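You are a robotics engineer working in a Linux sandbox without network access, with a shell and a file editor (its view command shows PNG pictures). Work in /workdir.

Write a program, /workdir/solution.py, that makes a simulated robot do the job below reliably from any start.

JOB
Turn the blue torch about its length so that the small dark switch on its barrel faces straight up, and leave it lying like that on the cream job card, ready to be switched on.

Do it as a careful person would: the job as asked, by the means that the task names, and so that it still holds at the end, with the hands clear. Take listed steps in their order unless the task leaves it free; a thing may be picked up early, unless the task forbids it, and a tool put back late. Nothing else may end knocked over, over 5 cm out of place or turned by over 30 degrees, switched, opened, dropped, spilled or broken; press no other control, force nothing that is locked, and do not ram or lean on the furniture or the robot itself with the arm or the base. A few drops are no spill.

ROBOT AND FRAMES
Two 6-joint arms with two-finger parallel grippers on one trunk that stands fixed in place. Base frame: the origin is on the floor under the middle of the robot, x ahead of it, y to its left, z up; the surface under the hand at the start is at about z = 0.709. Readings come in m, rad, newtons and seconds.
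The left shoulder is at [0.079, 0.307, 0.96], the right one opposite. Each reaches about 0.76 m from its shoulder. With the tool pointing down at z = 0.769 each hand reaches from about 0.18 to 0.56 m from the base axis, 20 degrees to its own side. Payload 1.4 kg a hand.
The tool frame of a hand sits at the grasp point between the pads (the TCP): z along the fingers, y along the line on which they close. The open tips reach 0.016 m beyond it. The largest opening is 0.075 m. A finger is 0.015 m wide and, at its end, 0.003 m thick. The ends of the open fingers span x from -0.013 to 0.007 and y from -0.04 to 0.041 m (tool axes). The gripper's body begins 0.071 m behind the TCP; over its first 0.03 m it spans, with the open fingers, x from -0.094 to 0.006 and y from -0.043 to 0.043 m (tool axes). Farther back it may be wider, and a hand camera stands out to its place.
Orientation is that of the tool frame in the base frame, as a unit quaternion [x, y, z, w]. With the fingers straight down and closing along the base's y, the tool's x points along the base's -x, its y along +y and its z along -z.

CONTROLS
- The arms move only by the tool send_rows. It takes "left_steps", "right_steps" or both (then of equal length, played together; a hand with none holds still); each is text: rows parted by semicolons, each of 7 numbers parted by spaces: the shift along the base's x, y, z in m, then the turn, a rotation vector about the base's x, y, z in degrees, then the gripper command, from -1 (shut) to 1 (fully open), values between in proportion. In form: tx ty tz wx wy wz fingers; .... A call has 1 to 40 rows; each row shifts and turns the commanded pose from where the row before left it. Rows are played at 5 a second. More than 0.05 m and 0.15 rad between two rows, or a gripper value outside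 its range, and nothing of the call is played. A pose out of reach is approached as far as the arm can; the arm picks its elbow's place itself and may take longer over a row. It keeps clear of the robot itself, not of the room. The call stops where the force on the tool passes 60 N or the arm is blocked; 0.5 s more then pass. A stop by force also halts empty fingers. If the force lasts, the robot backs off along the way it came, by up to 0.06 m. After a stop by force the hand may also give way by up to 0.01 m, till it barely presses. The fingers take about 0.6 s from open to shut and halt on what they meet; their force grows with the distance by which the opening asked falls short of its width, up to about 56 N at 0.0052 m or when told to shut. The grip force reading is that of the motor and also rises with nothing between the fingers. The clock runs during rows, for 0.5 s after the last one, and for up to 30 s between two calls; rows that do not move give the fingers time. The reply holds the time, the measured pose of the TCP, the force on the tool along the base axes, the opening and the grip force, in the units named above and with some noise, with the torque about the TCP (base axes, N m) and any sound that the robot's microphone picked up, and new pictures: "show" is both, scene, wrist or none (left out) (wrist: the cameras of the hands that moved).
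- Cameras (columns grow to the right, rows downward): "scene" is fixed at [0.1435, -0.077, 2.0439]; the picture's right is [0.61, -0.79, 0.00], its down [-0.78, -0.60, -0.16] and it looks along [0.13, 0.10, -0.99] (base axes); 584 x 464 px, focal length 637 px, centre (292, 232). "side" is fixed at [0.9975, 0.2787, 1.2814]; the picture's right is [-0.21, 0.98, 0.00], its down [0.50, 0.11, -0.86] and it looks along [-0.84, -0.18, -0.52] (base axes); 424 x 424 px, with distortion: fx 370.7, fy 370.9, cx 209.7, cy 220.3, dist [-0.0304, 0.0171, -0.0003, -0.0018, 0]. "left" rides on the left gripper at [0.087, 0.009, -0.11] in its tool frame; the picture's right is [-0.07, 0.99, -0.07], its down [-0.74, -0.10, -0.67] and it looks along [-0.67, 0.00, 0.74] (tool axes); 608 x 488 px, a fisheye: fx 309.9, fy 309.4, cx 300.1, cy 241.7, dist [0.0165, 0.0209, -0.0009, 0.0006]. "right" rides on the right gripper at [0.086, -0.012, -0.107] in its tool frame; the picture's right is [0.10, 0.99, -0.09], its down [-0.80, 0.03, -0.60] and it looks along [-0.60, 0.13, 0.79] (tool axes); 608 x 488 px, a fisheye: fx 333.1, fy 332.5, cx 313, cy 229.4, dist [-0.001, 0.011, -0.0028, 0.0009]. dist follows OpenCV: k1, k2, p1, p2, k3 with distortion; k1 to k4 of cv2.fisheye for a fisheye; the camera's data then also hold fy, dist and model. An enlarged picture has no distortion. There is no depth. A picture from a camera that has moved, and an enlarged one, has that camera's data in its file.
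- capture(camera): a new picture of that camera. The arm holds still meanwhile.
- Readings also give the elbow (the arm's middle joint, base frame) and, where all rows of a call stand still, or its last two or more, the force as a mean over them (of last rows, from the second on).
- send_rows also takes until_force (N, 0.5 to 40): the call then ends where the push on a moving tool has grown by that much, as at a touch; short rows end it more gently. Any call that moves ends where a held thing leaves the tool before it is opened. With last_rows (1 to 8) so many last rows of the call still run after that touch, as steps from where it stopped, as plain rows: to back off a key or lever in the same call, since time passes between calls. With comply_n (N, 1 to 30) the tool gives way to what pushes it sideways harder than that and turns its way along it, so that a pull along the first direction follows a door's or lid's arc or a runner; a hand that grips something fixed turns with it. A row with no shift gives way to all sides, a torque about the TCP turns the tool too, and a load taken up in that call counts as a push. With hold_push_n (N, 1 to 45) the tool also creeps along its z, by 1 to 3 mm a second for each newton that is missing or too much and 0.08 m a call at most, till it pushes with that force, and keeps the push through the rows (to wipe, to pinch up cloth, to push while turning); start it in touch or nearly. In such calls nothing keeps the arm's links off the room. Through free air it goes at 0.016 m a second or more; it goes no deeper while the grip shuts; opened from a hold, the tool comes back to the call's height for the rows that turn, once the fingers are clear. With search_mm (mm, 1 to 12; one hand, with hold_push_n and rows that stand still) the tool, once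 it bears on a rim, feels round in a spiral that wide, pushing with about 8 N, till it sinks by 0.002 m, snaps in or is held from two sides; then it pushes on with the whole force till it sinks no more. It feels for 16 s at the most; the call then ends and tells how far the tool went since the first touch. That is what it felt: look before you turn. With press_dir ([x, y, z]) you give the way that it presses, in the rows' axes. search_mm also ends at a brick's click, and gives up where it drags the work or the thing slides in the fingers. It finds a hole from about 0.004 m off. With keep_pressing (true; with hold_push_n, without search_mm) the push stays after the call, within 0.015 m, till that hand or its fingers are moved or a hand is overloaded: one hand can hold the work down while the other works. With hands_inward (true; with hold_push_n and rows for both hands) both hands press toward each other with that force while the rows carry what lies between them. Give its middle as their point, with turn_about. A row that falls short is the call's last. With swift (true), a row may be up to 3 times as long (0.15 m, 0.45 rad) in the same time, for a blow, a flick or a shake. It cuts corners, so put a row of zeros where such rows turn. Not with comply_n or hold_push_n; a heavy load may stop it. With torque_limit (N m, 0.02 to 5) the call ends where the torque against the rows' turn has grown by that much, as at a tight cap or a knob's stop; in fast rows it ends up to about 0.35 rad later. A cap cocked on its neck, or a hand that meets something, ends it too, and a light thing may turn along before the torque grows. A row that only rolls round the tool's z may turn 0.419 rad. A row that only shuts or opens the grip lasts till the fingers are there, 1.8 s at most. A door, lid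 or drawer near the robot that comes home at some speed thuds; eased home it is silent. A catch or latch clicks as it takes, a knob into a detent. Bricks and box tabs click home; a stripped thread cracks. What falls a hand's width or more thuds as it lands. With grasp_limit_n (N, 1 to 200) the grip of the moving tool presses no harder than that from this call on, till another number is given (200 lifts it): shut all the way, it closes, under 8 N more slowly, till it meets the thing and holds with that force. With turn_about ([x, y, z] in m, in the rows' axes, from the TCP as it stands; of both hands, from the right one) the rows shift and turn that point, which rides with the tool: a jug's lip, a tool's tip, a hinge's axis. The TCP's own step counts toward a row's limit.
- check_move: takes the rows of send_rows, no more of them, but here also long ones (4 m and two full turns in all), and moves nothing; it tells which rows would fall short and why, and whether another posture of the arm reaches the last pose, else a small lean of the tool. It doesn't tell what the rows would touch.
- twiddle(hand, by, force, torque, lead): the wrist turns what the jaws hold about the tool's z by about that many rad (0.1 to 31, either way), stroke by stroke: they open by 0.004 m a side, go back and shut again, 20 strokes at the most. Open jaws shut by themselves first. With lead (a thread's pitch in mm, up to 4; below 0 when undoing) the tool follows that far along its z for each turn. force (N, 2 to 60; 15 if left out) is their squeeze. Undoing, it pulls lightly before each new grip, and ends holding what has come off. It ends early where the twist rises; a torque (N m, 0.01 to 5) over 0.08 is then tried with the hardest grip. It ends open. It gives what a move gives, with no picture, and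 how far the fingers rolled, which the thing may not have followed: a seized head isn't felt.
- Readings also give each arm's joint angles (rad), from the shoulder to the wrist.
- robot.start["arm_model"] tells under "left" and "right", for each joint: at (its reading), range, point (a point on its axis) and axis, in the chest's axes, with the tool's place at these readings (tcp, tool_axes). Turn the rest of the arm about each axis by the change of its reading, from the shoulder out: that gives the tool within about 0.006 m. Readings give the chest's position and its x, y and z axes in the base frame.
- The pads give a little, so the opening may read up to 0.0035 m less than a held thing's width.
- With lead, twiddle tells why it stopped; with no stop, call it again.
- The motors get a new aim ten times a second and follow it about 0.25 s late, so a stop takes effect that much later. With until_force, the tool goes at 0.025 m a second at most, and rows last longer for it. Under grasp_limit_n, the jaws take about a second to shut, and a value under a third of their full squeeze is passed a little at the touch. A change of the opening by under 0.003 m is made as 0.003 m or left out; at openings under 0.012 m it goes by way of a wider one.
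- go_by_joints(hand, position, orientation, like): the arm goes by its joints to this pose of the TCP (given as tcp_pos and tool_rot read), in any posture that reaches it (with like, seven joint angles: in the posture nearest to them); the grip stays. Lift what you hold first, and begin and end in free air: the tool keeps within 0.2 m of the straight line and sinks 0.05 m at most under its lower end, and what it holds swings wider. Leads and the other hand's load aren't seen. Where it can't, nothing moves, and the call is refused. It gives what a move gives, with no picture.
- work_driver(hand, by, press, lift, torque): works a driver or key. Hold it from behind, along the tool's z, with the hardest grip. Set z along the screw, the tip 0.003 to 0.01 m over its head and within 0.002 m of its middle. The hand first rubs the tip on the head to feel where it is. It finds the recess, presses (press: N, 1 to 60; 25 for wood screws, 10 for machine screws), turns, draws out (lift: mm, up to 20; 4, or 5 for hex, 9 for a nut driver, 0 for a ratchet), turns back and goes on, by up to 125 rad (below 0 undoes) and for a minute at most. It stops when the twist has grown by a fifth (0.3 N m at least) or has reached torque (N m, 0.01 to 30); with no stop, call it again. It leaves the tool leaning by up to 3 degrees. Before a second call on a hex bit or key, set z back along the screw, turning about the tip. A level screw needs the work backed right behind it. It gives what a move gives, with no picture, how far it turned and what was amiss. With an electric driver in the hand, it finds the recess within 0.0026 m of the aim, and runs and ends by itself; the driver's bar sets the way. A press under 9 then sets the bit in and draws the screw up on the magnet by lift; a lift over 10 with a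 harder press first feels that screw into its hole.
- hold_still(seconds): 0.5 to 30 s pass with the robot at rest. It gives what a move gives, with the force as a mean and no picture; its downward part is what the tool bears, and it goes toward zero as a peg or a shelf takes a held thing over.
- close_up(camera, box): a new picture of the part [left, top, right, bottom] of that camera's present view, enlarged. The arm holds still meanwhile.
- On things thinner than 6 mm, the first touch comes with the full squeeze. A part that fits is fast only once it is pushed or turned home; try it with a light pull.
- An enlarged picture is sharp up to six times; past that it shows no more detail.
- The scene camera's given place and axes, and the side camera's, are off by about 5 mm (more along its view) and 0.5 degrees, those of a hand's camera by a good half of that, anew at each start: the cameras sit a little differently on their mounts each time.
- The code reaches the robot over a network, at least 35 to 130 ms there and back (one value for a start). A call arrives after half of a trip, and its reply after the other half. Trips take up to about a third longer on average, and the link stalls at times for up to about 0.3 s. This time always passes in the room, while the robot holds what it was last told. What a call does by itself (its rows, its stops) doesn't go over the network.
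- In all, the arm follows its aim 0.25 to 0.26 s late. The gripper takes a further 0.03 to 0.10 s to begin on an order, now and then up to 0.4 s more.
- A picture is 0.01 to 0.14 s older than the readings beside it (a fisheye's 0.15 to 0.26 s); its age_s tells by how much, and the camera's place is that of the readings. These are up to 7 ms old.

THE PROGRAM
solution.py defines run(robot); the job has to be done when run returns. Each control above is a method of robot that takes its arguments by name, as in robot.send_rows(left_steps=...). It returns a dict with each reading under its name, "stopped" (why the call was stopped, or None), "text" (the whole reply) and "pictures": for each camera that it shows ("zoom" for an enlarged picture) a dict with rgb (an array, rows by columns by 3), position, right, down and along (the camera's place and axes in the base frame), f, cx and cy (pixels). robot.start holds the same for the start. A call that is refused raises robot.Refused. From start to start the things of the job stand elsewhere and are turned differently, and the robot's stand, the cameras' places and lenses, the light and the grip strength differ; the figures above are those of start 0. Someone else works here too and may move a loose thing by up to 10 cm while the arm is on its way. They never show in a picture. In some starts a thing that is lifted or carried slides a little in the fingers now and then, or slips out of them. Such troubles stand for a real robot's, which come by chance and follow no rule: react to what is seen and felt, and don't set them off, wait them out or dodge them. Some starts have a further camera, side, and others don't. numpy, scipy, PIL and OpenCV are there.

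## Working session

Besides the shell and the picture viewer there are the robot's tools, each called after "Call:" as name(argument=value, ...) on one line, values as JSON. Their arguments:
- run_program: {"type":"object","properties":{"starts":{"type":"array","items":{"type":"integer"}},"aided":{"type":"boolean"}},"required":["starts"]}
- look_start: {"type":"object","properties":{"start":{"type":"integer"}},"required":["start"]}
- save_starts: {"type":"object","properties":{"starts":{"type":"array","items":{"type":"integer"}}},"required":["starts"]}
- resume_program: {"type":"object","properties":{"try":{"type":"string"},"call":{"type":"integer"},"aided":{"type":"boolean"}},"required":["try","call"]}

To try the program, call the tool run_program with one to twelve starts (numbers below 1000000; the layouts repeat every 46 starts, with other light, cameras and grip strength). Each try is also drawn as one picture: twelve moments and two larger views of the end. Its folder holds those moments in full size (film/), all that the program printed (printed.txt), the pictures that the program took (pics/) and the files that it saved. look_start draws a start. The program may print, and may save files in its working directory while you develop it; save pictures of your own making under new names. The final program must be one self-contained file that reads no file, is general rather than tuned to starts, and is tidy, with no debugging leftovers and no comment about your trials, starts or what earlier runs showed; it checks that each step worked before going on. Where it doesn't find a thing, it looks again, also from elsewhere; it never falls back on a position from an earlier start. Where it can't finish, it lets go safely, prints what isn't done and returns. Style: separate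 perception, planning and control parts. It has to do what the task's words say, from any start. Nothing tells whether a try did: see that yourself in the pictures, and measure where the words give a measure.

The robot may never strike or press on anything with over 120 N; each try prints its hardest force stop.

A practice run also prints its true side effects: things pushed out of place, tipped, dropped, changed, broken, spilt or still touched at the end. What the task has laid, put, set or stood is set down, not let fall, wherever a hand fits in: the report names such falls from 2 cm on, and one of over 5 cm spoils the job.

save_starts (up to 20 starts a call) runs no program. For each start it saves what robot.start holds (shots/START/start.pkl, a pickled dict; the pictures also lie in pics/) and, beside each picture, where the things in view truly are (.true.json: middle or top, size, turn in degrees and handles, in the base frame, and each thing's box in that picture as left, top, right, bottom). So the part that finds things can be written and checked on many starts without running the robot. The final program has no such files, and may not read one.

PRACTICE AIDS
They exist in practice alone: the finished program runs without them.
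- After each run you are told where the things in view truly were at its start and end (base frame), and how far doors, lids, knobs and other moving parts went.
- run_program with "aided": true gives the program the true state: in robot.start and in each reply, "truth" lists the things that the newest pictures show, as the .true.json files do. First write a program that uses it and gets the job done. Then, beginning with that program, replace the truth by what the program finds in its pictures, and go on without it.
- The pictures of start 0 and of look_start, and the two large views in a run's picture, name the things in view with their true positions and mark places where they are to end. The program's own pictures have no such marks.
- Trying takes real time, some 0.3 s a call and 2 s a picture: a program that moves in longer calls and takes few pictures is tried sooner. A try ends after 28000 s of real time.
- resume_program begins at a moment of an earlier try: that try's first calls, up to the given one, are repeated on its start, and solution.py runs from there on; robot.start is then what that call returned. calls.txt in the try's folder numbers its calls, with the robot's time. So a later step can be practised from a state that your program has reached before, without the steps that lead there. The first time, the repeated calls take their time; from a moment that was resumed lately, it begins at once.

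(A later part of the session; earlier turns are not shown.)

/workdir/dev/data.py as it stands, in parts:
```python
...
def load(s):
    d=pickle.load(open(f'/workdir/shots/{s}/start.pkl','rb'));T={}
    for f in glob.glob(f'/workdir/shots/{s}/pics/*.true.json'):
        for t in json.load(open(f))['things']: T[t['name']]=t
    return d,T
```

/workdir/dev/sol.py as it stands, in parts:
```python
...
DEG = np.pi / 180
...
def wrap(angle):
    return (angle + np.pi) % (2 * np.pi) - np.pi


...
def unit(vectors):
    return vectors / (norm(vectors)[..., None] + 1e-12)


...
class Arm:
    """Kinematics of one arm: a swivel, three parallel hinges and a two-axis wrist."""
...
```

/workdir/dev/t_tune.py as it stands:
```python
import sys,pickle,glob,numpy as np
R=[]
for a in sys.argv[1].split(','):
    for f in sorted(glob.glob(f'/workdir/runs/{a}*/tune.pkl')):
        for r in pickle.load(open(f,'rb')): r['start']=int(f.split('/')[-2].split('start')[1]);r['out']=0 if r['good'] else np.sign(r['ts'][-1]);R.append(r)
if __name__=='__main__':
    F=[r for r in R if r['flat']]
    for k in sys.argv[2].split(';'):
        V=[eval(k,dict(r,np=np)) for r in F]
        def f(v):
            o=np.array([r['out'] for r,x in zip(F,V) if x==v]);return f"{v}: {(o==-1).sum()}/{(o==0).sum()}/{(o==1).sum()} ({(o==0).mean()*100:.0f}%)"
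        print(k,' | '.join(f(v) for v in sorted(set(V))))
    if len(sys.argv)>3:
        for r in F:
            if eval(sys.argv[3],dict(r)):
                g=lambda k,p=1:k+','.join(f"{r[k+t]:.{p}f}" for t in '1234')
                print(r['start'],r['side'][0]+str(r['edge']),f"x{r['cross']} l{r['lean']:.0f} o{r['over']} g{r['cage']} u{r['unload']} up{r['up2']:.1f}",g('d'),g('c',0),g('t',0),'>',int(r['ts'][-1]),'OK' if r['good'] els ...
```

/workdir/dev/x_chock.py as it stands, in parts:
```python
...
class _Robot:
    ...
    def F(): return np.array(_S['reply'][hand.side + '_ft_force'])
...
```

```bash
cd /workdir/dev && python - <<'E'
import sys; sys.argv=['x','031']
from t_tune import *
for r in R:
    if r['cage'] and r['flat'] and r['start'] in (21,60,68): print(r['start'],r['cage'],'w %.1f %.1f %.1f'%(r['w2'],r['w3'],r['w3']-r['w2']),'t',r['t2'],r['t3'],r['t4'],'dz %.1f dd %.1f dr %.1f'%(r['z3']-r['z2'],r['d3']-r['d2'],r['r3']-r['r2']))
E
python - <<'E'
import pickle,glob,re
for f in sorted(glob.glob('/workdir/runs/0[23]*/log.pkl')):
    n=f.split('/')[-2]
    if n<'022': continue
    try: L=pickle.load(open(f,'rb'))
    except Exception as e: continue
    if 'moves' not in L or not L['moves'] or not L['moves'][-1].get('torch') or not L['moves'][-1].get('card'): continue
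    T,C=L['moves'][-1]['torch'],L['moves'][-1]['card']
    s=open(f.replace('log.pkl','printed.txt')).read()
    sg=0;kind='None';o=''
    for l in s.split('\n'):
        if 'place edge' in l: kind=l.split()[2];roll=float(l.split()[-1])
        elif 'relax' in l: m=re.search(r'tilt (\d+)',l);t0=m and int(m[1]);sg=1
        elif l.startswith(('Trying','Setback')): sg=0
        elif l.startswith('[') and sg:
            sg=0;m=re.search(r'tilt (\d+)',l);q=1 if roll>0 else -1
            if kind!='None' and m and t0: r=q*(18-int(m[1]));o+=f' {q*(18-t0)}'+(f'OK{r}' if abs(r)<8 else '+' if r>0 else '-')
    print(n,T['size'][:2],C['size'][0],o)
E
```

```text
21 1.5 w 29.2 32.3 3.1 t 2.0 15.0 15.0 dz 0.0 dd 0.4 dr -0.1
21 1.5 w 29.3 32.3 3.0 t 1.0 5.0 18.0 dz 0.1 dd -0.0 dr 0.0
21 1.5 w 29.2 32.2 3.0 t 2.0 18.0 18.0 dz 0.9 dd 1.2 dr -0.2
21 1.5 w 29.2 31.2 2.0 t 2.0 18.0 18.0 dz 0.0 dd 0.5 dr -0.2
21 0.7 w 29.2 31.0 1.8 t 1.0 14.0 14.0 dz -0.3 dd 0.7 dr -0.2
21 1.5 w 29.3 32.3 3.0 t 4.0 15.0 15.0 dz -0.0 dd -0.4 dr 0.1
21 1.5 w 29.3 32.3 3.0 t 0.0 18.0 18.0 dz 0.2 dd 0.2 dr -0.0
21 0.7 w 29.3 31.0 1.7 t 1.0 15.0 14.0 dz 0.1 dd 0.6 dr -0.2
21 1.5 w 29.3 32.3 3.0 t -2.0 -18.0 -18.0 dz -0.2 dd -1.1 dr 0.2
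21 0.7 w 29.2 30.8 1.6 t 2.0 18.0 18.0 dz -0.1 dd -0.3 dr -0.1
21 1.5 w 29.3 31.0 1.7 t 1.0 18.0 18.0 dz 0.1 dd -0.1 dr 0.0
21 0.7 w 29.3 31.0 1.7 t 1.0 18.0 18.0 dz -0.4 dd 0.4 dr -0.1
60 1.5 w 32.2 33.6 1.4 t 2.0 10.0 18.0 dz 0.9 dd -0.4 dr 0.1
60 0.7 w 32.2 34.0 1.8 t 2.0 17.0 18.0 dz 1.7 dd -0.2 dr -0.1
60 1.5 w 32.2 34.0 1.8 t 1.0 12.0 18.0 dz 0.7 dd 1.2 dr 0.1
60 1.5 w 32.4 34.3 1.9 t 4.0 18.0 18.0 dz -1.8 dd 0.6 dr -0.1
60 0.7 w 32.2 34.0 1.8 t 2.0 12.0 15.0 dz -0.6 dd 1.2 dr -0.2
60 1.5 w 32.4 33.8 1.4 t 1.0 13.0 15.0 dz -0.2 dd 0.5 dr -0.1
60 0.7 w 32.2 34.0 1.8 t 3.0 18.0 18.0 dz -0.2 dd 1.6 dr -0.1
60 0.7 w 32.2 34.0 1.8 t 2.0 18.0 18.0 dz 2.8 dd 0.2 dr -0.1
60 0.7 w 32.2 34.7 2.5 t 1.0 3.0 3.0 dz 0.4 dd 0.0 dr -0.2
60 0.7 w 32.4 34.3 1.9 t 5.0 16.0 16.0 dz 1.3 dd -0.1 dr 0.0
60 0.7 w 32.4 34.3 1.9 t -1.0 -12.0 -18.0 dz 0.2 dd -0.4 dr 0.2
60 1.5 w 32.2 35.4 3.2 t 1.0 18.0 18.0 dz 0.5 dd 0.4 dr -0.0
60 0.7 w 32.2 34.3 2.1 t 1.0 15.0 15.0 dz 0.5 dd 3.4 dr -0.1
68 1.5 w 28.3 31.3 3.0 t 2.0 18.0 18.0 dz 0.1 dd 0.4 dr -0.1
68 1.5 w 28.3 31.3 3.0 t 3.0 18.0 18.0 dz 0.0 dd 0.3 dr -0.1
68 1.5 w 28.3 30.1 1.8 t 2.0 18.0 18.0 dz 0.0 dd -0.4 dr 0.0
68 0.7 w 28.3 29.1 0.8 t -0.0 1.0 2.0 dz -0.4 dd -0.4 dr -0.1
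68 0.7 w 28.3 29.8 1.5 t 3.0 18.0 18.0 dz -1.6 dd -0.4 dr 0.0
68 1.5 w 28.3 31.3 3.0 t 2.0 15.0 15.0 dz -0.1 dd -0.4 dr 0.0
68 1.5 w 28.3 29.8 1.5 t 1.0 15.0 15.0 dz 0.2 dd 0.5 dr -0.1
68 0.7 w 28.5 30.1 1.6 t -1.0 -18.0 -18.0 dz -0.1 dd -0.7 dr 0.1
68 1.5 w 28.3 31.3 3.0 t 4.0 18.0 18.0 dz 0.2 dd 0.5 dr -0.0
68 0.7 w 28.3 29.8 1.5 t 1.0 17.0 18.0 dz 0.0 dd 1.7 dr -0.2
68 1.5 w 28.3 31.3 3.0 t 1.0 1.0 1.0 dz 0.0 dd 0.0 dr 0.0
026_start0 [0.156, 0.042] 0.143  1+ 0+ -5-
026_start14 [0.191, 0.051] 0.158  3+ 2+ 1OK2
026_start15 [0.179, 0.048] 0.158  1OK2
026_start16 [0.167, 0.044] 0.143  3+ 3+ 1OK1
026_start17 [0.148, 0.039] 0.138  2+ 2OK2
026_start18 [0.162, 0.043] 0.14  1OK3
026_start19 [0.183, 0.049] 0.159  2OK3
026_start20 [0.169, 0.045] 0.159  2OK3
026_start22 [0.167, 0.044] 0.144  2+ 2+ 1OK1
026_start23 [0.153, 0.041] 0.139  2OK2
026_start25 [0.173, 0.046] 0.143  2+ 1+ 1+
026_start26 [0.162, 0.043] 0.152  2OK4
028_start0 [0.156, 0.042] 0.143  1+ 1OK2
028_start21 [0.173, 0.046] 0.157  1+ 1+ 1+ 1+ 1+ 0OK1
028_start25 [0.173, 0.046] 0.143  2+ -1-
028_start28 [0.193, 0.051] 0.159  1OK1
028_start30 [0.188, 0.05] 0.156  1+ 2OK3
028_start31 [0.181, 0.048] 0.156  1+ 1OK1
028_start33 [0.168, 0.045] 0.144  1+ 2+
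028_start35 [0.161, 0.043] 0.139  1+ 3+ 1- 1- 1+ 1OK3
029_start24 [0.157, 0.042] 0.143  1+ 2+ 2OK3
029_start25 [0.173, 0.046] 0.143  2+ 1OK3
029_start27 [0.16, 0.043] 0.139  2OK2
029_start29 [0.17, 0.045] 0.154  3OK2
029_start30 [0.188, 0.05] 0.156  2OK4
029_start32 [0.167, 0.045] 0.153  1OK2
029_start33 [0.168, 0.045] 0.144  1+ 2+ 1+ -3- 1+
029_start34 [0.168, 0.045] 0.141  2+ 1+ -2- 1OK2
030_start33 [0.168, 0.045] 0.144  2+ 2+ 1+ 1+ 1+ 1+ 1+ 17+ 0+ 0+ 1+ 1+
030_start46 [0.156, 0.042] 0.143  13+ 1OK2
030_start59 [0.166, 0.044] 0.159  2+ 1OK2
030_start60 [0.191, 0.051] 0.158  2+ 2+ 17+ 2+ 1+ 1+ 1+ 1+ 17+ 1OK3
030_start68 [0.167, 0.044] 0.144  2+ 2+ 1+ 18+ 1OK2
030_start69 [0.153, 0.041] 0.139  2OK2
030_start72 [0.162, 0.043] 0.152 
030_start76 [0.188, 0.05] 0.156  2OK4
030_start79 [0.168, 0.045] 0.144  2- 3+ 4+ -1- 2+ 2OK1
030_start81 [0.161, 0.043] 0.139  1OK3
031_start21 [0.173, 0.046] 0.157  1+ 2+ 15+ 1+ 1+ 1+ 2+ 1+ 1+ 2+ 2+ 3+ 1+ 1+ 15+ 4+ 16OK1 0+ 1+ -2- -18- 2+ 18+ 1+ 18OK2 1+
031_start33 [0.168, 0.045] 0.144  1+ 1+ 3+ 1+ 2+ 2+ 18+ 2+ 2+ 1- -17- 1- 2- -6- 1+ 17+ 2+ -2-
031_start34 [0.168, 0.045] 0.141  1+ 3+ 1+ 0OK0 3+ 2+ 1+ 1+ -2- 1+ 2+ 2+ 1+ -3- 1+ 3+ -1- -18- 0+ 1OK2 -4OK-4 6+
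031_start60 [0.191, 0.051] 0.158  2+ 2+ 1+ 9+ 20+ 18+ 2OK4 4+ 2+ 2+ 15+ 1+ 16+ 0- 3+ 17+ 2+ 1OK3 5+ -1- -18OK0 1+ 1+ 0OK0 -2OK-2
031_start68 [0.167, 0.044] 0.144  2+ 2+ 18+ 3+ 18+ 1+ 2+ 17+ 0OK2 3+ 18+ 2+ -1- 1+ -1- -17- 4+ 18+ 1+ 18+ 1OK1 1OK0 2+
031_start72 [0.162, 0.043] 0.152  -2- 2+ -1- -15- -2- 1+ 2+ 1+ 0+ 2OK3 4+ 0OK1 -4OK-3 -3- 17OK0 1+ 18+ 2+ 0+ 17OK1 0- 1+
```

```bash
cd /workdir/dev && cat > t_top.py <<'E'
import sys,pickle,glob,numpy as np
for a in sys.argv[1:]:
    run,st=a.split(':')
    M=pickle.load(open(f'/workdir/runs/{run}_start{st}/log.pkl','rb'))['moves']
    for i,m in enumerate(M[:-3]):
        if m['by'][1]=='relax' and M[i+1]['by'][0]=='open_to' and abs(m['torch']['tilt']-18)<7:
            y=np.radians(m['torch']['yaw']+180);lat=np.array([-np.sin(y),np.cos(y),0]);s=''
            j=i+1
            while M[j]['by'][0]=='open_to':
                n=M[j];s+=f" | dt{n['clock']-m['clock']:.1f} w{(n['width']-m['width'])*1e3:.1f} t{n['torch']['tilt']} T{(np.array(n['torch']['centre'])-m['torch']['centre'])@lat*1e3:.1f} C{(np.array(n['card']['centre'])-m['card']['centre'])@lat*1e3:.1f}";j+=1
            print(st,m['torch']['tilt'],s)
E
python t_top.py 031:21 030:33
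```

```text
21 19  | dt1.2 w22.0 t36 T9.1 C1.9
21 20  | dt1.5 w3.1 t33 T0.1 C2.3 | dt2.5 w3.1 t33 T0.1 C2.3 | dt3.8 w22.2 t33 T0.1 C2.3
21 19  | dt1.3 w22.0 t36 T7.1 C1.1
21 17  | dt1.3 w22.0 t0 T-8.5 C-2.5
21 17  | dt1.5 w3.0 t13 T-0.9 C0.0 | dt2.5 w3.0 t13 T-0.9 C0.0 | dt3.7 w22.1 t0 T-6.3 C-1.9
21 20  | dt1.6 w3.0 t36 T1.0 C-2.0 | dt2.6 w3.0 t36 T1.0 C-2.0 | dt3.8 w22.0 t36 T1.0 C-2.0
21 19  | dt1.2 w22.0 t36 T8.2 C1.0
21 17  | dt1.3 w22.0 t0 T-7.9 C-1.3
21 20  | dt1.2 w22.0 t36 T7.9 C2.9
21 16  | dt1.5 w2.0 t0 T-0.9 C2.2 | dt2.5 w2.0 t0 T-0.9 C2.2 | dt3.7 w22.0 t0 T-0.9 C2.2
21 21  | dt1.2 w22.0 t36 T7.9 C0.9
21 19  | dt1.2 w22.0 t36 T8.1 C2.1
21 19  | dt1.6 w1.8 t32 T1.0 C1.9 | dt2.6 w1.8 t32 T1.0 C1.9 | dt3.8 w21.7 t32 T1.0 C1.9
21 14  | dt1.5 w3.0 t3 T0.0 C-1.1 | dt2.6 w3.0 t3 T0.0 C-1.1 | dt3.8 w22.1 t3 T0.0 C-1.1
21 18  | dt1.7 w3.0 t0 T0.0 C2.2 | dt2.7 w3.0 t0 T0.0 C2.2 | dt3.9 w22.1 t0 T0.0 C2.2
21 17  | dt1.5 w1.5 t3 T-1.0 C-1.1 | dt2.5 w1.7 t3 T-1.0 C-1.1 | dt3.7 w21.6 t4 T-1.0 C-1.1
21 20  | dt1.9 w3.0 t36 T1.0 C-2.9 | dt2.9 w3.0 t36 T1.0 C-2.9 | dt4.1 w22.1 t36 T1.0 C-2.9
21 20  | dt2.4 w1.5 t36 T2.0 C-3.0 | dt3.4 w1.6 t36 T1.0 C-3.0 | dt4.6 w21.6 t36 T1.0 C-3.0
21 19  | dt1.6 w1.7 t36 T1.0 C-2.0 | dt2.6 w1.7 t36 T1.0 C-2.0 | dt3.9 w21.7 t36 T1.0 C-2.0
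21 19  | dt1.5 w1.4 t36 T2.0 C-2.0 | dt2.5 w1.7 t36 T2.0 C-2.0 | dt3.7 w21.6 t36 T2.0 C-2.0
21 18  | dt1.5 w3.0 t33 T0.8 C0.7 | dt2.6 w3.0 t33 T0.8 C0.7 | dt3.8 w22.1 t33 T0.8 C0.7
33 20  | dt1.1 w22.0 t36 T10.3 C4.1
33 16  | dt1.1 w22.0 t0 T-9.4 C-3.1
33 17  | dt1.2 w22.0 t0 T-9.8 C-4.1
33 17  | dt1.2 w22.0 t0 T-9.5 C-4.1
33 17  | dt1.2 w22.0 t0 T-10.4 C-3.9
33 17  | dt1.2 w22.0 t0 T-9.2 C-3.9
33 17  | dt1.1 w22.0 t0 T-10.0 C-4.0
33 18  | dt1.2 w22.0 t0 T-9.9 C-3.9
33 18  | dt1.2 w22.0 t0 T-9.1 C-3.9
33 17  | dt1.1 w22.0 t0 T-9.0 C-2.9
33 17  | dt1.2 w22.0 t0 T-10.0 C-3.9
```

```bash
cd /workdir/dev && cat flow.py; sed -n 70,105p x_bal.py; sed -n 100,125p x_chock.py; grep -n "^def \|^class \|    def " ../src/p1_perception.py | tr '\n' ';' | sed 's/    def //g'
```

```text
from sol import *
def flow(va,vb,ia,ib,card,heel,res=0.0003):
    """apparent motion (m, base xy) of card and of bench at the heel, in the hand's frame"""
    g=np.moveaxis(np.mgrid[-0.09:0.09:res,-0.09:0.09:res],0,-1)
    P=np.concatenate([g+heel[:2],np.full(g.shape[:2]+(1,),card.centre[2])],-1)
    px=va.project(P).astype(np.float32)
    W=lambda im:cv2.remap(im.astype(np.float32),px[...,0],px[...,1],cv2.INTER_CUBIC)
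    A,B=W(ia.mean(2)),W(ib.mean(2))
    ok=va.frames(px)&~ndimage.binary_dilation(W(va.tint)>0.08,iterations=22)
    pale=ndimage.binary_closing(W(va.light)>1.3,iterations=10)
    m=card.margin(P)
    hid=ndimage.binary_dilation((m>0.004)&~pale,iterations=16)
    mask=ok&(m>-0.003)&~hid
    u=lambda I:np.clip(I,0,255).astype(np.uint8)
    p=cv2.goodFeaturesToTrack(u(cv2.GaussianBlur(A,(0,0),1.5)),200,0.05,8,mask=mask.astype(np.uint8),blockSize=9)
    if p is None or len(p)<6: return np.full(2,np.nan),0,0
    q,st,_=cv2.calcOpticalFlowPyrLK(u(A),u(B),p,None,winSize=(21,21),maxLevel=1)
    p,q=p[st[:,0]>0,0],q[st[:,0]>0,0]
    Mx,inl=cv2.estimateAffine2D(p,q,ransacReprojThreshold=0.5)
    c=np.array([0.09/res]*2);d=(Mx@[*c,1]-c)[::-1]*res
    return d,int(inl.sum()),norm(p[inl[:,0]>0]-c).min()*res
    print(' ' * 2500)
MOST_ROUNDS = min(MOST_ROUNDS, _OPT.get('rounds', 6))

def _tilt(): return _S['truth']['torch']['tilt']
def _run(robot):
    job = Job(robot); print(job.do()); hand = job.hand
    def grasp_at(lean):
        pose = shift((WAIST.station - .5) * job.torch.length) @ turn(X, lean) @ turn(Y, -6 * DEG) @ FINGERS_DOWN @ shift(z=.0085 - TIP_REACH)
        return Grasp(WAIST, lean, .0085, pose, 0)
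    rng = np.random.default_rng(1); mid = 0.0; n = 0; held = False
    while n < 70:
        if not held:
            job.choose_grasp = lambda: grasp_at(nearest_rest(job.torch.roll))
            hold = job.pick(); level = job.torch.level_pose(); base = level @ hold; axis = level[:3, 0]
            hand.settle(shift(z=.008) @ hand.pose, .002); hand.settle(shift(z=.006) @ base, .001); held = True
        n += 1; mode = n % 3
        want = mid + rng.normal() * .1
        def lean(): return angle_about(axis, base[:3, 1], hand.pose[:3, 1]) / DEG
        cmd = want; up = (.002, .0012, .0012)[mode]
        for _ in range(5):
            hand.glide(shift(z=up) @ turn(axis, cmd * DEG, base[:3, 3]) @ base)
            if abs(lean() - want) < .15 and abs(hand.miss[2]) < .0007: break
            cmd += .7 * (want - lean())
        t0, l0, dz = _tilt(), lean(), hand.pose[2, 3] - base[2, 3]
        if mode == 2:
            for f in (8, 3, 1): hand._send([hand.aim] * 2, grasp_limit_n=f)
        w = hand.width; hand.open_to(w + .003); ts = [_tilt()]
        for _ in range(8):
            if abs(ts[-1] - 18) > 2: break
            robot.hold_still(seconds=.5); ts.append(_tilt())
        print(f'TT {n} mode {mode} want {want:.2f} lean {l0:.2f} {lean():.2f} dz {dz * 1e3:.1f} w {w:.4f} tilt {t0} ->', ts)
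        mid += np.sign(ts[-1] - 18) * max(.6 * .8 ** n, .07)
        if abs(ts[-1] - 18) > 12:
            job.unclasp(); job.withdraw(); job.spot_torch(job.view(hand.side)); held = False
        else: hand.shut()
    job.withdraw()
        hand.glide(*line(hand.pose, shift(z=.01) @ place @ hold, .02))
        want = shift(z=.006) @ place @ hold; g = want.copy()
        for _ in range(3):
            hand.glide(g); g[:3, :3] = Rotation.from_rotvec(.7 * Rotation.from_matrix(want[:3, :3] @ hand.pose[:3, :3].T).as_rotvec()).as_matrix() @ g[:3, :3]
        hand.glide(g)
        job.torch = now(); v = job.view(hand.side); t = track_torch(v, job.torch); cam = t and switch_roll(switch_evidence(v, t)); cam = (cam - job.torch.roll) / DEG if cam else np.nan
        down = hand.planner.way_down(hand.pose); zs = [hand.pose[2, 3]]; F0 = F()
        for k in range(16):
            g = shift(*(down * .0015)) @ g; go(g); zs.append(hand.pose[2, 3])
            if k >= 3 and zs[-3] - zs[-1] < .0009: break
        for k in range(extra): g = shift(*(down * .001)) @ g; go(g)
        F1 = F() - F0; r1 = -sg * now().roll / DEG; z1 = hand.pose[2, 3]
        for k in range(20):
            g = shift(*(nrm * .0015)) @ g; go(g)
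            if dist() > 3: break
        F2 = F() - F0; r2 = -sg * now().roll / DEG; d2 = dist(); z2 = hand.pose[2, 3]
        if mode or F2[2] > 10:
            hand.heading *= 0; hand.goal = hand.joints; hand._send([hand.arm.pose(hand.joints + hand.trim)] * 3)
        if mode == 2:
            for f in (8, 2): hand._send([hand.aim] * 3, grasp_limit_n=f)
        t0, r3, dc, d3, z3, F3, pit = _tilt(), -sg * now().roll / DEG, _cardt() - _S['c0'] if 'c0' in _S else np.zeros(3), dist(), hand.pose[2, 3], F() - F0, (p0 - now().pitch) / DEG
        before = hand.pose; hand.open_to(hand.width + .012); ts = [_tilt()]; jump = (hand.pose - before)[:3, 3]
        if abs(ts[-1] - 18) < 12: robot.hold_still(seconds=30); ts.append(_tilt())
        job.withdraw(); v = job.view(hand.side); job.torch = Torch.at(place, L); job.spot_torch(v); job.spot_card(v); ts.append(_tilt()); _S['c0'] = _cardt()
        print(f'TT {n} s{sg:+d} m{mode} phi {phi / DEG:.0f} th {r1:.1f} {r2:.1f} {r3:.1f} cam {r3 - sg * cam:.1f} up {pit:.1f} Fz {F1[2]:.0f} {F2[2]:.0f} {F3[2]:.0f} z {(z2 - z1) * 1e3:.1f} {(z3 - z1) * 1e3:.1f} d {d2:.1f} {d3:.1f} card {dc[:2] @ nrm[:2] * 1e3:.0f} jump {jump @ nrm * 1e3:.1f} true {sg * (t0 - 18)} ->', [sg * (t - 18) for t in ts])
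    job.withdraw()
22:class Torch:;31:at(cls, pose, length):;35:level_pose(self):;38:pose(self):;41:axis_points(self, stations):;44:landmarks(self):;47:is_near(self, other, distance):;52:class Card:;59:between(cls, corners):;65:pose(self):;68:landmarks(self):;72:inward(self, edge):;76:margin(self, points):;82:class View:;85:__init__(self, camera, picture, joints=None):;109:_distort(self, flat):;118:rays(self, pixels):;126:bearings(self, points):;129:project(self, points):;135:on_plane(self, pixels, height):;139:pixel_size(self, point):;142:frames(self, pixels, border=4):;146:def sample(image, pixels):;150:def blobs(mask, least):;156:def outline(view, mask, strength):;174:def profile_distances(step=0.004):;189:def silhouette_gaps(view, rays, torch):;204:def fit_torch(view, rays, guess):;209:build(values):;213:residuals(values, scale):;228:def blue_blobs(view):;237:def outline_rays(view, blob):;242:def covered_share(view, blob, torch):;248:def find_torch(view, bench, length, least_score=0.6):;270:def track_torch(view, expected, least_score=0.5):;290:def switch_evidence(view, torch):;295:blueness(stations):;307:def switch_roll(evidence):;317:def card_sides(view, blob, bench):;345:def pale_blobs(view):;358:def find_card(view, bench, size, tolerance):;389:def consensus(levers, gaps, damping, tolerance=0.0008, least=30):;391:solve(rows):;403:def track_card(view, expected):;425:class Survey:;437:__init__(self, arms):;441:start_over(self):;451:bench(self):;455:length(self):;459:card_size(self):;462:joint_offsets(self, side):;465:camera_pose(self, view, values=None):;475:thing(self, kind):;478:views_of(self, kind):;482:add(self, view):;497:_try_adding(self, view, found, unmoved):;524:_thing_at(place, values):;531:_solve(self, priors, sightings):;535:    unpack(scaled):;538:    residuals(scaled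):;554:class Obstacles:;565:__init__(self, view, card, torch):;585:distance(self, points):;589:free_radius(self, points):;
```

```bash
cd /workdir/dev && sed -n '/^class View/,/^def /p' ../src/p1_perception.py | head -75; python t_top.py 030:60 030:68 030:79 028:21 028:35 026:14 026:16 | awk '{printf "%s %s>%s %s %s; ", $1,$2,$6,$7,$8}'
```

```text
class View:
    """One picture with its lens model and its colours measured against the grey of the room."""

    def __init__(self, camera, picture, joints=None):
        self.camera, self.joints = camera, joints
        axes = np.column_stack([picture["right"], picture["down"], picture["along"]])
        self.read_pose = self.pose = make_pose(picture["position"], Rotation.from_matrix(axes))
        self.focal = np.array([picture["f"], picture.get("fy", picture["f"])])
        self.middle = np.array([picture["cx"], picture["cy"]]) - 0.5
        self.fisheye = picture.get("model") == "fisheye"
        self.distortion = np.array(picture.get("dist", np.zeros(5)), float)

        image = cv2.GaussianBlur(picture["rgb"].astype(np.float32), (0, 0), 0.7)
        self.extent = np.array(image.shape[1::-1])
        samples = image[::3, ::3].reshape(-1, 3) + 1
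        grey = np.median(samples, 0)
        for spread in (0.3, 0.15):
            ratio = samples / grey
            plain = (np.ptp(ratio, axis=1) <= spread * ratio.max(1)) & (abs(ratio.mean(1) - 1.3) < 0.6)
            grey = np.median(samples[plain], 0) if plain.any() else grey
        red, green, blue = np.moveaxis(image / grey, -1, 0)
        self.light = (red + green) / 2
        self.blue = blue - red
        self.tint = self.blue / (blue + red + 0.3)
        self.pink = (red - green) / (red + green + 0.3)
        self.teal = (green - red) / np.maximum(self.blue, 0.01)

    def _distort(self, flat):
        x, y = np.moveaxis(flat, -1, 0)
        square = x * x + y * y
        if self.fisheye:
            return flat * np.polyval([*self.distortion[::-1], 1], square)[..., None]
        k1, k2, p1, p2, k3 = self.distortion
        gain = np.polyval([k3, k2, k1, 1], np.minimum(square, 1)) + 2 * (p1 * y + p2 * x)
        return flat * gain[..., None] + square[..., None] * [p2, p1]

    def rays(self, pixels):
        """Unit rays through pixels, in the camera's axes."""
        flat = seen = (pixels - self.middle) / self.focal
        for _ in range(12):
            flat = flat + 0.7 * (seen - self._distort(flat))
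        angle = (norm(flat) if self.fisheye else np.arctan(norm(flat)))[..., None]
        return np.concatenate([unit(flat) * np.sin(angle), np.cos(angle)], -1)

    def bearings(self, points):
        return unit((points - self.pose[:3, 3]) @ self.pose[:3, :3])

    def project(self, points):
        rays = self.bearings(points)
        angle = np.minimum(np.arctan2(norm(rays[..., :2]), rays[..., 2]), 1.5)[..., None]
        flat = unit(rays[..., :2]) * (angle if self.fisheye else np.tan(angle))
        return self._distort(flat) * self.focal + self.middle

    def on_plane(self, pixels, height):
        rays = self.rays(pixels) @ self.pose[:3, :3].T
        return self.pose[:3, 3] + rays * (height - self.pose[2, 3]) / np.minimum(rays[..., 2:], -0.05)

    def pixel_size(self, point):
        return norm(point - self.pose[:3, 3]) / self.focal[0]

    def frames(self, pixels, border=4):
        return ((pixels >= border) & (pixels < self.extent - border)).all(-1)


def sample(image, pixels):
60 16>t0 T-10.3 C-3.6; 60 16>t0 T-10.3 C-3.6; 60 16>t1 T-10.3 C-3.6; 60 17>t0 T-10.3 C-2.2; 60 17>t1 T-10.8 C-3.6; 60 17>t0 T-9.9 C-3.3; 60 17>t1 T-10.8 C-2.8; 60 17>t15 T0.0 C0.0; 68 20>t36 T6.3 C0.0; 68 20>t36 T5.7 C0.0; 68 19>t36 T5.7 C0.0; 68 19>t20 T0.0 C-0.3; 79 20>t1 T-8.9 C0.0; 79 15>t3 T-4.0 C0.0; 79 22>t32 T4.5 C0.0; 79 17>t0 T-7.2 C-0.9; 79 20>t36 T5.8 C0.5; 79 20>t19 T-0.9 C0.0; 21 19>t36 T9.0 C3.0; 21 19>t36 T7.0 C1.9; 21 19>t36 T8.0 C2.9; 21 17>t0 T-10.4 C-1.4; 21 19>t36 T9.1 C3.0; 21 18>t19 T0.0 C0.0; 35 17>t0 T-6.3 C0.0; 35 21>t22 T0.0 C0.0; 35 17>t36 T7.3 C0.0; 35 17>t72 T19.9 C0.0; 35 19>t36 T6.3 C0.0; 35 19>t21 T1.0 C0.0; 14 15>t0 T-6.2 C0.0; 14 16>t0 T-7.6 C0.0; 14 17>t16 T0.5 C0.0; 16 21>t36 T5.7 C0.0; 16 21>t36 T6.0 C0.0; 16 19>t19 T0.0 C0.0; 
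```

```bash
cd /workdir/dev && cat > t_flex.py <<'E'
import sys,pickle,glob,numpy as np
np.set_printoptions(precision=1,suppress=True,linewidth=200)
for a in sys.argv[1:]:
    run,st=a.split(':')
    M=pickle.load(open(f'/workdir/runs/{run}_start{st}/log.pkl','rb'))['moves']
    rows=[];F=[]
    for i,m in enumerate(M[:-3]):
        if m['by'][1]=='relax' and M[i+1]['by'][0]=='open_to' and M[i-1]['by'][1]=='drag' and abs(m['torch']['tilt']-18)<7:
            j=i-1
            while M[j]['by'][1]=='drag': j-=1
            y=np.radians(m['torch']['yaw']+180);lat=np.array([-np.sin(y),np.cos(y),0])
            lat*=np.sign((M[i-1]['pose']-M[j]['pose'])[:3,3]@lat)
            idx=[j-2,j-1,j,j+1,j+2,j+3,j+4,i-3,i-2,i-1,i]
            e=np.array([(np.array(M[k]['torch']['centre'])-M[k]['pose'][:3,3])@lat*1e3 for k in idx])
            rows.append(e-e[:2].mean());F.append([[np.array(M[k]['F'])@lat,M[k]['F'][2]] for k in idx+[i+1]])
    print(a,len(rows),'true-read',np.mean(rows,0));print('   Flat',np.mean(F,0)[:,0],'\n   Fz',np.mean(F,0)[:,1])
E
python t_flex.py 030:33 030:60 028:21 028:35 030:68 030:79
```

```text
030:33 11 true-read [ 0.1 -0.1 -0.2 -2.3 -2.3 -2.4 -2.7 -3.1 -2.9 -3.  -1.9]
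   Flat [ 2.4  0.7  2.5  0.2 -1.2 -1.4 -0.9 -1.3 -1.6 -1.7  2.1  2. ] 
   Fz [-0.9 -0.4 -0.5  3.   2.2  2.8  2.5  1.2  1.4  1.6  0.5  0.6]
030:60 8 true-read [-0.1  0.1 -0.3 -1.8 -2.1 -2.2 -2.7 -4.1 -3.9 -4.1 -2.6]
   Flat [ 0.7  0.1 -0.  -0.7 -1.1 -0.6 -1.3 -2.4 -1.9 -2.1  0.5 -0.2] 
   Fz [-1.2 -0.9  0.2  3.5  2.6  1.6  1.3  1.4  1.1  1.2  0.1  0.2]
028:21 6 true-read [-0.1  0.1  0.2 -0.3 -0.6 -0.5 -0.7 -1.  -1.2 -1.3 -0.6]
   Flat [ 0.1  0.2  0.6 -0.6 -2.3 -2.2 -2.7 -2.8 -3.  -3.3 -0.1 -1.2] 
   Fz [-0.4  0.   0.2  4.1  2.4  2.5  1.5  1.5  1.2  1.6 -0.8  0.2]
028:35 6 true-read [ 0.2 -0.2  0.1 -1.9 -2.1 -2.2 -2.5 -3.2 -3.2 -2.7 -1.8]
   Flat [ 4.   1.7 -0.1  0.2 -2.3 -2.6  0.7 -3.4 -2.9 -0.1  2.9 -1.4] 
   Fz [-0.1 -0.5 -0.   3.6  3.1  2.2  2.6  1.9  1.8  1.9  0.7 -0.2]
030:68 4 true-read [-0.   0.  -0.4 -1.9 -1.3 -1.8 -2.  -3.5 -3.5 -3.5 -2.5]
   Flat [ 0.2  0.5 -0.1 -0.2 -0.4 -0.2 -0.4 -0.9 -0.7 -0.9 -0.8 -0.5] 
   Fz [-1.3 -0.3 -0.2  2.5  2.3  2.   1.6  1.7  1.8  1.5  0.2 -0.3]
030:79 6 true-read [ 0.2 -0.2  0.1 -2.  -2.5 -3.  -3.1 -3.3 -3.4 -3.2 -0.9]
   Flat [ 4.   2.6  4.2  3.  -0.8 -1.5 -3.1 -2.  -2.1  0.5  3.4 -0.4] 
   Fz [0.5 0.4 0.7 3.6 4.  4.2 3.6 3.2 3.4 3.1 0.6 0.8]
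```

```bash
cd /workdir/dev && cat > t_flex.py <<'E'
import sys,pickle,glob,numpy as np
from sol import *
np.set_printoptions(precision=1,suppress=True,linewidth=200)
for a in sys.argv[1:]:
    run,st=a.split(':')
    L=pickle.load(open(f'/workdir/runs/{run}_start{st}/log.pkl','rb'));M=L['moves']
    for i,m in enumerate(M[:-3]):
        if m['by'][1]=='relax' and M[i+1]['by'][0]=='open_to' and M[i-1]['by'][1]=='drag' and abs(m['torch']['tilt']-18)<7:
            j=i-1
            while M[j]['by'][1]=='drag': j-=1
            y=np.radians(m['torch']['yaw']+180);lat=np.array([-np.sin(y),np.cos(y),0]);ax=np.array([np.cos(y),np.sin(y),0])
            sg=np.sign((M[i-1]['pose']-M[j]['pose'])[:3,3]@lat);lat*=sg
            rad=unit((m['pose'][:3,3]-Arm(L['start'],m['side']).points[0])*[1,1,0])
            idx=[j-2,j-1,j+1,i-1,i]
            e=np.array([(np.array(M[k]['torch']['centre'])-M[k]['pose'][:3,3])@np.transpose([lat,ax,Z])*1e3 for k in idx]);e-=e[:2].mean(0)
            yw=np.array([sg*wrap(np.radians(M[k]['torch']['yaw'])-np.arctan2(M[k]['pose'][1,1],M[k]['pose'][0,1]))/DEG for k in idx]);yw-=yw[:2].mean()
            mv=lambda a,b:(M[b]['pose']-M[a]['pose'])[:3,3]@np.transpose([lat,ax,Z])*1e3
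            n=M[i+1]
            print(st,f"{sg:+.0f} rad.lat {rad@lat:+.1f} lat",e[2:,0],'ax',e[2:,1],'z',e[2:,2],'yaw',yw[3:],'relax',mv(i-1,i),'open',mv(i,i+1),f"C{(np.array(n['card']['centre'])-m['card']['centre'])@lat*1e3:.0f}",m['torch']['tilt'],n['torch']['tilt'])
E
python t_flex.py 030:33 028:21 028:35 030:68
```

```text
33 +1 rad.lat -0.7 lat [-1.8 -3.  -2.3] ax [-1.7 -2.  -1.4] z [0.8 0.3 0.3] yaw [-0.2  0. ] relax [-0.3 -2.  -0. ] open [-0.2  0.4  0.2] C4 20 36
33 -1 rad.lat -0.8 lat [-1.9 -2.6 -2.3] ax [-1.6 -2.5 -2.1] z [0.8 0.6 0.3] yaw [-0.2 -0.1] relax [-0.3 -0.4  0.3] open [ 0.2 -0.1 -0. ] C3 16 0
33 -1 rad.lat -0.7 lat [-2.6 -2.7 -1.7] ax [-1.  -2.1 -0.7] z [0.9 0.8 1. ] yaw [-0.2  0. ] relax [-1.4 -0.5 -0.2] open [-0.1 -0.1  0.1] C4 17 0
33 -1 rad.lat -0.7 lat [-2.6 -3.  -2.5] ax [-1.5 -2.3 -1.8] z [0.1 0.3 0.2] yaw [-0.4 -0.1] relax [ 0.5 -0.2  0.1] open [ 0.  -0.   0.1] C4 17 0
33 -1 rad.lat -0.6 lat [-2.  -2.9 -1.8] ax [-1.  -0.9 -1.4] z [0.8 1.1 0.8] yaw [0.1 0.1] relax [-0.8 -0.5  0.3] open [-0.2 -0.  -0.1] C4 17 0
33 -1 rad.lat -0.6 lat [-2.7 -2.7 -2.2] ax [-0.5 -0.6 -0.7] z [1.1 1.3 1.3] yaw [0.1 0.2] relax [-0.5  0.1  0. ] open [0.1 1.6 1. ] C4 17 0
33 -1 rad.lat -0.5 lat [-2.1 -3.5 -2.7] ax [-0.2 -1.4 -1.1] z [0.4 1.1 1.1] yaw [-0.9 -0.7] relax [-0.9 -0.3 -0.1] open [-0.   0.   0.1] C4 17 0
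33 -1 rad.lat -0.5 lat [-2.7 -3.9 -2.7] ax [-0.6 -0.1 -0.6] z [0.7 1.  0.1] yaw [-1.1 -0.9] relax [-1.3  0.5  0.9] open [-0.6  2.3  2.6] C4 18 0
33 -1 rad.lat -0.5 lat [-1.7 -2.6  0.3] ax [-1.1 -1.2  0.5] z [1.1 0.6 0.7] yaw [-1.1 -0.9] relax [-1.9 -1.7 -0.1] open [-0.8 -0.5  0.2] C4 18 0
33 -1 rad.lat -0.5 lat [-3.1 -2.9 -1.7] ax [-0.4 -0.6 -0.2] z [0.6 0.9 0.9] yaw [-0.  0.] relax [-1.3 -0.5  0. ] open [ 0.7 -1.3 -0.2] C3 17 0
33 -1 rad.lat -0.5 lat [-2.4 -2.7 -1.4] ax [-0.5 -0.5 -0.7] z [0.6 0.5 0.3] yaw [-0.4 -0.4] relax [-0.2 -1.8  0.2] open [-0.5  1.   0.2] C4 17 0
21 +1 rad.lat +0.6 lat [-0.6 -1.7 -1.5] ax [0.8 0.5 0.7] z [ 0.8 -0.3 -0.4] yaw [ 0.  -0.1] relax [-0.2 -0.2  0.1] open [-0.1  0.1 -0. ] C3 19 36
21 +1 rad.lat +0.6 lat [-0.6 -2.  -0.6] ax [0.2 0.2 0.3] z [ 0.6 -0.  -0.1] yaw [-0.   0.1] relax [-0.4  0.1  0.1] open [0.8 0.6 0.7] C2 19 36
21 +1 rad.lat +0.6 lat [-0.3 -1.2 -0.2] ax [-1.  -0.7 -0.4] z [0.3 0.4 0. ] yaw [-0.3 -0.1] relax [-1.  -0.3  0.4] open [ 0.6  1.  -0.3] C3 19 36
21 -1 rad.lat -1.0 lat [-0.5 -1.2 -1. ] ax [-0.6 -2.7 -0.7] z [ 0.2 -0.4 -0.3] yaw [-0.9  0.2] relax [-0.2 -2.  -0.1] open [-0.1  0.4  0.1] C1 17 0
21 +1 rad.lat +0.6 lat [-0.3 -1.1 -0.6] ax [-0.2  0.   0.3] z [-0.2 -0.3 -0.3] yaw [-0.2  0.8] relax [-0.6 -0.3  0. ] open [ 0.2  0.  -0. ] C3 19 36
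21 +1 rad.lat +0.6 lat [ 0.6 -0.6  0.3] ax [-0.2  0.7  0.3] z [ 0.2 -0.4 -0.4] yaw [0.2 0.3] relax [-0.9  0.3  0. ] open [-0.1  0.1 -0. ] C0 18 19
35 -1 rad.lat -0.6 lat [-2.1 -3.4 -2.7] ax [-1.1 -1.7 -1.7] z [0.1 0.3 0.2] yaw [0.1 0.1] relax [-0.7 -0.1  1.2] open [-1.4 -1.3 -0.2] C0 17 0
35 +1 rad.lat -0.7 lat [-1.7 -2.  -1.5] ax [-1.2 -2.3 -2. ] z [ 0.3 -0.6 -0.7] yaw [0.1 0.2] relax [-0.5 -0.3  0.1] open [-0.2 -0.5 -0.3] C0 21 22
35 -1 rad.lat -0.6 lat [-1.6 -3.4 -0.7] ax [-0.7 -0.8  0.3] z [ 1.3  0.3 -0.1] yaw [-0.3 -0.1] relax [-2.7 -1.   0.4] open [0.2 0.1 0.3] C0 17 36
35 -1 rad.lat -0.6 lat [-2.4 -4.  -2.3] ax [-0.6 -1.5 -0.7] z [0.8 0.8 0.7] yaw [-0.4 -0.3] relax [-0.5 -1.6  0.1] open [-4.4  2.6  4.1] C0 17 72
35 +1 rad.lat -0.8 lat [-1.  -1.3 -1.8] ax [-1.6 -2.5 -2.3] z [0.5 0.2 0.4] yaw [-1. -1.] relax [-0.4  0.1 -0.2] open [-0.2 -0.8 -0.6] C0 19 36
35 +1 rad.lat -0.8 lat [-2.5 -2.3 -1.7] ax [-1.8 -3.2 -1.8] z [-0.   0.5  0.2] yaw [-0.3 -0.1] relax [-1.5 -1.1  0.3] open [-0.2 -0.3  0.2] C0 19 21
68 +1 rad.lat +0.0 lat [-1. -3. -2.] ax [0.6 0.1 0.2] z [ 0.3  1.2 -0.3] yaw [-0.2 -0. ] relax [-0.9 -0.1  0.5] open [-0.2 -0.1 -0.2] C0 20 36
68 +1 rad.lat +0.0 lat [-2.1 -3.2 -2.8] ax [0.  0.6 0.4] z [ 0.1  0.1 -0.1] yaw [0. 0.] relax [-0.4  0.2  0.2] open [0.5 1.7 4. ] C0 20 36
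68 +1 rad.lat +0.0 lat [-1.6 -3.8 -2.2] ax [0.8 0.1 0.3] z [ 0.  -0.7 -0.2] yaw [-0.1 -0.1] relax [-1.   1.  -0.5] open [-0.7 -0.2  0.2] C0 19 36
68 +1 rad.lat +0.0 lat [-2.8 -3.9 -3.1] ax [-0.5  0.1  0.6] z [ 1.  -0.4 -0.5] yaw [-0.9 -0.6] relax [ 0.2 -0.2  0.1] open [ 2.  -0.6 -1.8] C-0 19 20
```

```bash
cd /workdir/dev && cat > t_top.py <<'E'
import sys,pickle,glob,numpy as np
np.set_printoptions(precision=0,suppress=True,linewidth=200)
for a in sys.argv[1:]:
    run,st=a.split(':')
    M=pickle.load(open(f'/workdir/runs/{run}_start{st}/log.pkl','rb'))['moves']
    for i,m in enumerate(M[:-4]):
        if m['by'][1]=='relax' and M[i+1]['by'][0]=='open_to' and M[i+2]['by'][0]!='open_to':
            y=np.radians(m['torch']['yaw']+180);B=np.array([[-np.sin(y),np.cos(y),0],[np.cos(y),np.sin(y),0],[0,0,1]]).T*1e3;s=''
            for n in (M[i+1],M[i+3]):
                s+=f" | t{n['torch']['tilt']} T{(np.array(n['torch']['centre'])-m['torch']['centre'])@B} {n['torch']['yaw']-m['torch']['yaw']:.0f} C{(np.array(n['card']['centre'])-m['card']['centre'])@B} {n['card']['yaw']-m['card']['yaw']:.0f}"
            print(st,M[i-1]['by'][1],m['torch']['tilt'],s)
E
python t_top.py 030:33 029:33 028:21 | cut -c1-150; python t_top.py 031:33 | cut -c1-60
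```

```text
33 glide 3  | t0 T[ 0.  1. -2.] 0 C[-0. -1.  0.] 0 | t0 T[ 0.  1. -2.] 0 C[-0. -1.  0.] 0
33 drag 20  | t36 T[10.  0. -1.] -1 C[4. 1. 0.] -1 | t36 T[ 9.  0. -1.] -1 C[3. 1. 0.] -1
33 drag 16  | t0 T[-9.  1. -2.] 1 C[-3.  0.  0.] 1 | t0 T[-9.  1. -2.] 1 C[-3.  0.  0.] 1
33 glide 72  | t72 T[ 0.  0. -2.] 0 C[-1. -1.  0.] 0 | t72 T[ 0.  0. -2.] 0 C[-1. -1.  0.] 0
33 glide 35  | t36 T[-4.  3. -1.] 0 C[-5.  2.  0.] 1 | t36 T[-4.  3. -1.] 0 C[-5.  2.  0.] 1
33 drag 17  | t0 T[-10.   0.  -1.] 1 C[-4.  1.  0.] 1 | t0 T[-10.   0.  -1.] 1 C[-4.  1.  0.] 1
33 drag 17  | t0 T[-9.  0. -1.] 1 C[-4.  0.  0.] 1 | t0 T[-9.  0. -1.] 1 C[-4.  0.  0.] 1
33 drag 17  | t0 T[-10.  -0.  -1.] 0 C[-4.  1.  0.] 1 | t0 T[-10.  -0.  -1.] 0 C[-4.  1.  0.] 1
33 drag 17  | t0 T[-9. -0. -1.] 1 C[-4.  1.  0.] 1 | t0 T[-9. -0. -1.] 1 C[-4.  1.  0.] 1
33 drag 17  | t0 T[-10.   0.  -2.] 0 C[-4.  1.  0.] 1 | t0 T[-10.   0.  -2.] 0 C[-4.  1.  0.] 1
33 drag 18  | t0 T[-10.   1.  -2.] 0 C[-4.  1.  0.] 1 | t0 T[-10.   1.  -2.] 0 C[-4.  1.  0.] 1
33 drag 18  | t0 T[-9. -0. -1.] 0 C[-4.  1.  0.] 1 | t0 T[-9. -0. -1.] 0 C[-4.  1.  0.] 1
33 drag 17  | t0 T[-9. -0. -1.] 0 C[-3.  1.  0.] 2 | t0 T[-9. -0. -1.] 0 C[-3.  1.  0.] 2
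33 drag 17  | t0 T[-10.   1.  -1.] 1 C[-4.  1.  0.] 1 | t0 T[-10.   1.  -1.] 1 C[-4.  1.  0.] 1
33 glide 36  | t36 T[ 1.  1. -2.] 0 C[ 0. -1.  0.] 0 | t36 T[ 1.  1. -2.] 0 C[ 0. -1.  0.] 0
33 glide 4  | t0 T[-1.  0. -3.] 0 C[-0. -1.  0.] 0 | t0 T[-1.  0. -3.] 0 C[-0. -1.  0.] 0
33 drag 17  | t0 T[-9.  1. -1.] 0 C[-4.  1.  0.] 1 | t0 T[-9.  1. -1.] 0 C[-4.  1.  0.] 1
33 glide 20  | t36 T[ 5.  1. -6.] 1 C[-0. -1.  0.] 1 | t36 T[ 5.  1. -6.] 1 C[-0. -1.  0.] 1
33 drag 19  | t33 T[ 9.  0. -1.] 0 C[4. 1. 0.] -2 | t33 T[ 9.  0. -1.] 0 C[4. 1. 0.] -2
33 drag 15  | t0 T[-7.  0. -1.] 0 C[0. 0. 0.] 0 | t0 T[-7.  0. -1.] 0 C[0. 0. 0.] 0
33 drag 19  | t36 T[ 7.  1. -1.] 0 C[3. 2. 0.] -2 | t36 T[ 9.  1. -1.] -1 C[4. 3. 0.] -2
33 glide 35  | t36 T[ 0.  0. -2.] 0 C[0. 0. 0.] 0 | t36 T[ 0.  0. -2.] 0 C[0. 0. 0.] 0
33 glide 1  | t0 T[ 3.  2. -1.] 0 C[ 2.  2. -1.] 0 | t0 T[ 3.  2. -1.] 0 C[ 2.  2. -1.] 0
33 glide 37  | t36 T[-0.  1. -3.] 0 C[0. 0. 0.] 0 | t36 T[-0.  1. -3.] 0 C[0. 0. 0.] 0
21 glide 1  | t0 T[0. 1. 0.] 0 C[0. 0. 0.] 0 | t0 T[0. 1. 0.] 0 C[0. 0. 0.] 0
21 drag 19  | t36 T[ 9.  1. -1.] 0 C[3. 0. 0.] -1 | t36 T[ 9.  1. -1.] 0 C[3. 0. 0.] -1
21 drag 19  | t36 T[ 7.  1. -1.] 0 C[2. 1. 0.] -1 | t36 T[ 7.  1. -1.] 0 C[2. 1. 0.] -1
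21 drag 19  | t36 T[ 8.  1. -1.] -1 C[3. 1. 0.] -1 | t36 T[ 8.  1. -1.] -1 C[3. 1. 0.] -1
21 drag 17  | t0 T[-10.   2.  -1.] 1 C[-1.  0.  0.] 1 | t0 T[-10.   2.  -1.] 1 C[-1.  0.  0.] 1
21 drag 19  | t36 T[ 9.  0. -1.] -1 C[3. 0. 0.] -1 | t36 T[ 9.  0. -1.] -1 C[3. 0. 0.] -1
21 drag 18  | t19 T[0. 0. 0.] 0 C[0. 0. 0.] 0 | t19 T[0. 0. 0.] 0 C[0. 0. 0.] 0
33 glide 2  | t0 T[ 0.  0. -1.] 0 C[0. 0. 0.] 0 | t0 T[ 0.  
33 _un 19  | t36 T[10.  0. -1.] 0 C[4. 1. 0.] -2 | t36 T[ 9.
33 _un 16  | t0 T[-9.  0. -1.] 0 C[-3.  0.  0.] 1 | t0 T[-9.
33 drag 20  | t36 T[ 8.  1. -1.] 0 C[3. 0. 0.] 0 | t36 T[ 8.
33 drag 20  | t36 T[11.  0. -1.] 0 C[4. 0. 0.] 0 | t36 T[11.
33 drag 19  | t0 T[-6.  2. -1.] 1 C[8. 4. 0.] -1 | t0 T[-6. 
33 glide 36  | t36 T[0. 0. 0.] 0 C[0. 0. 0.] 0 | t36 T[0. 0.
33 glide 37  | t36 T[-1.  1. -1.] 0 C[1. 1. 0.] 0 | t36 T[-1
33 _un 17  | t0 T[-9.  1. -1.] 1 C[-3.  1.  0.] 0 | t0 T[-9.
33 _un 16  | t0 T[-12.   0.  -1.] 1 C[-4.  1.  0.] 1 | t0 T[
33 _un 20  | t36 T[ 6.  1. -2.] 0 C[1. 1. 0.] -1 | t36 T[ 6.
```

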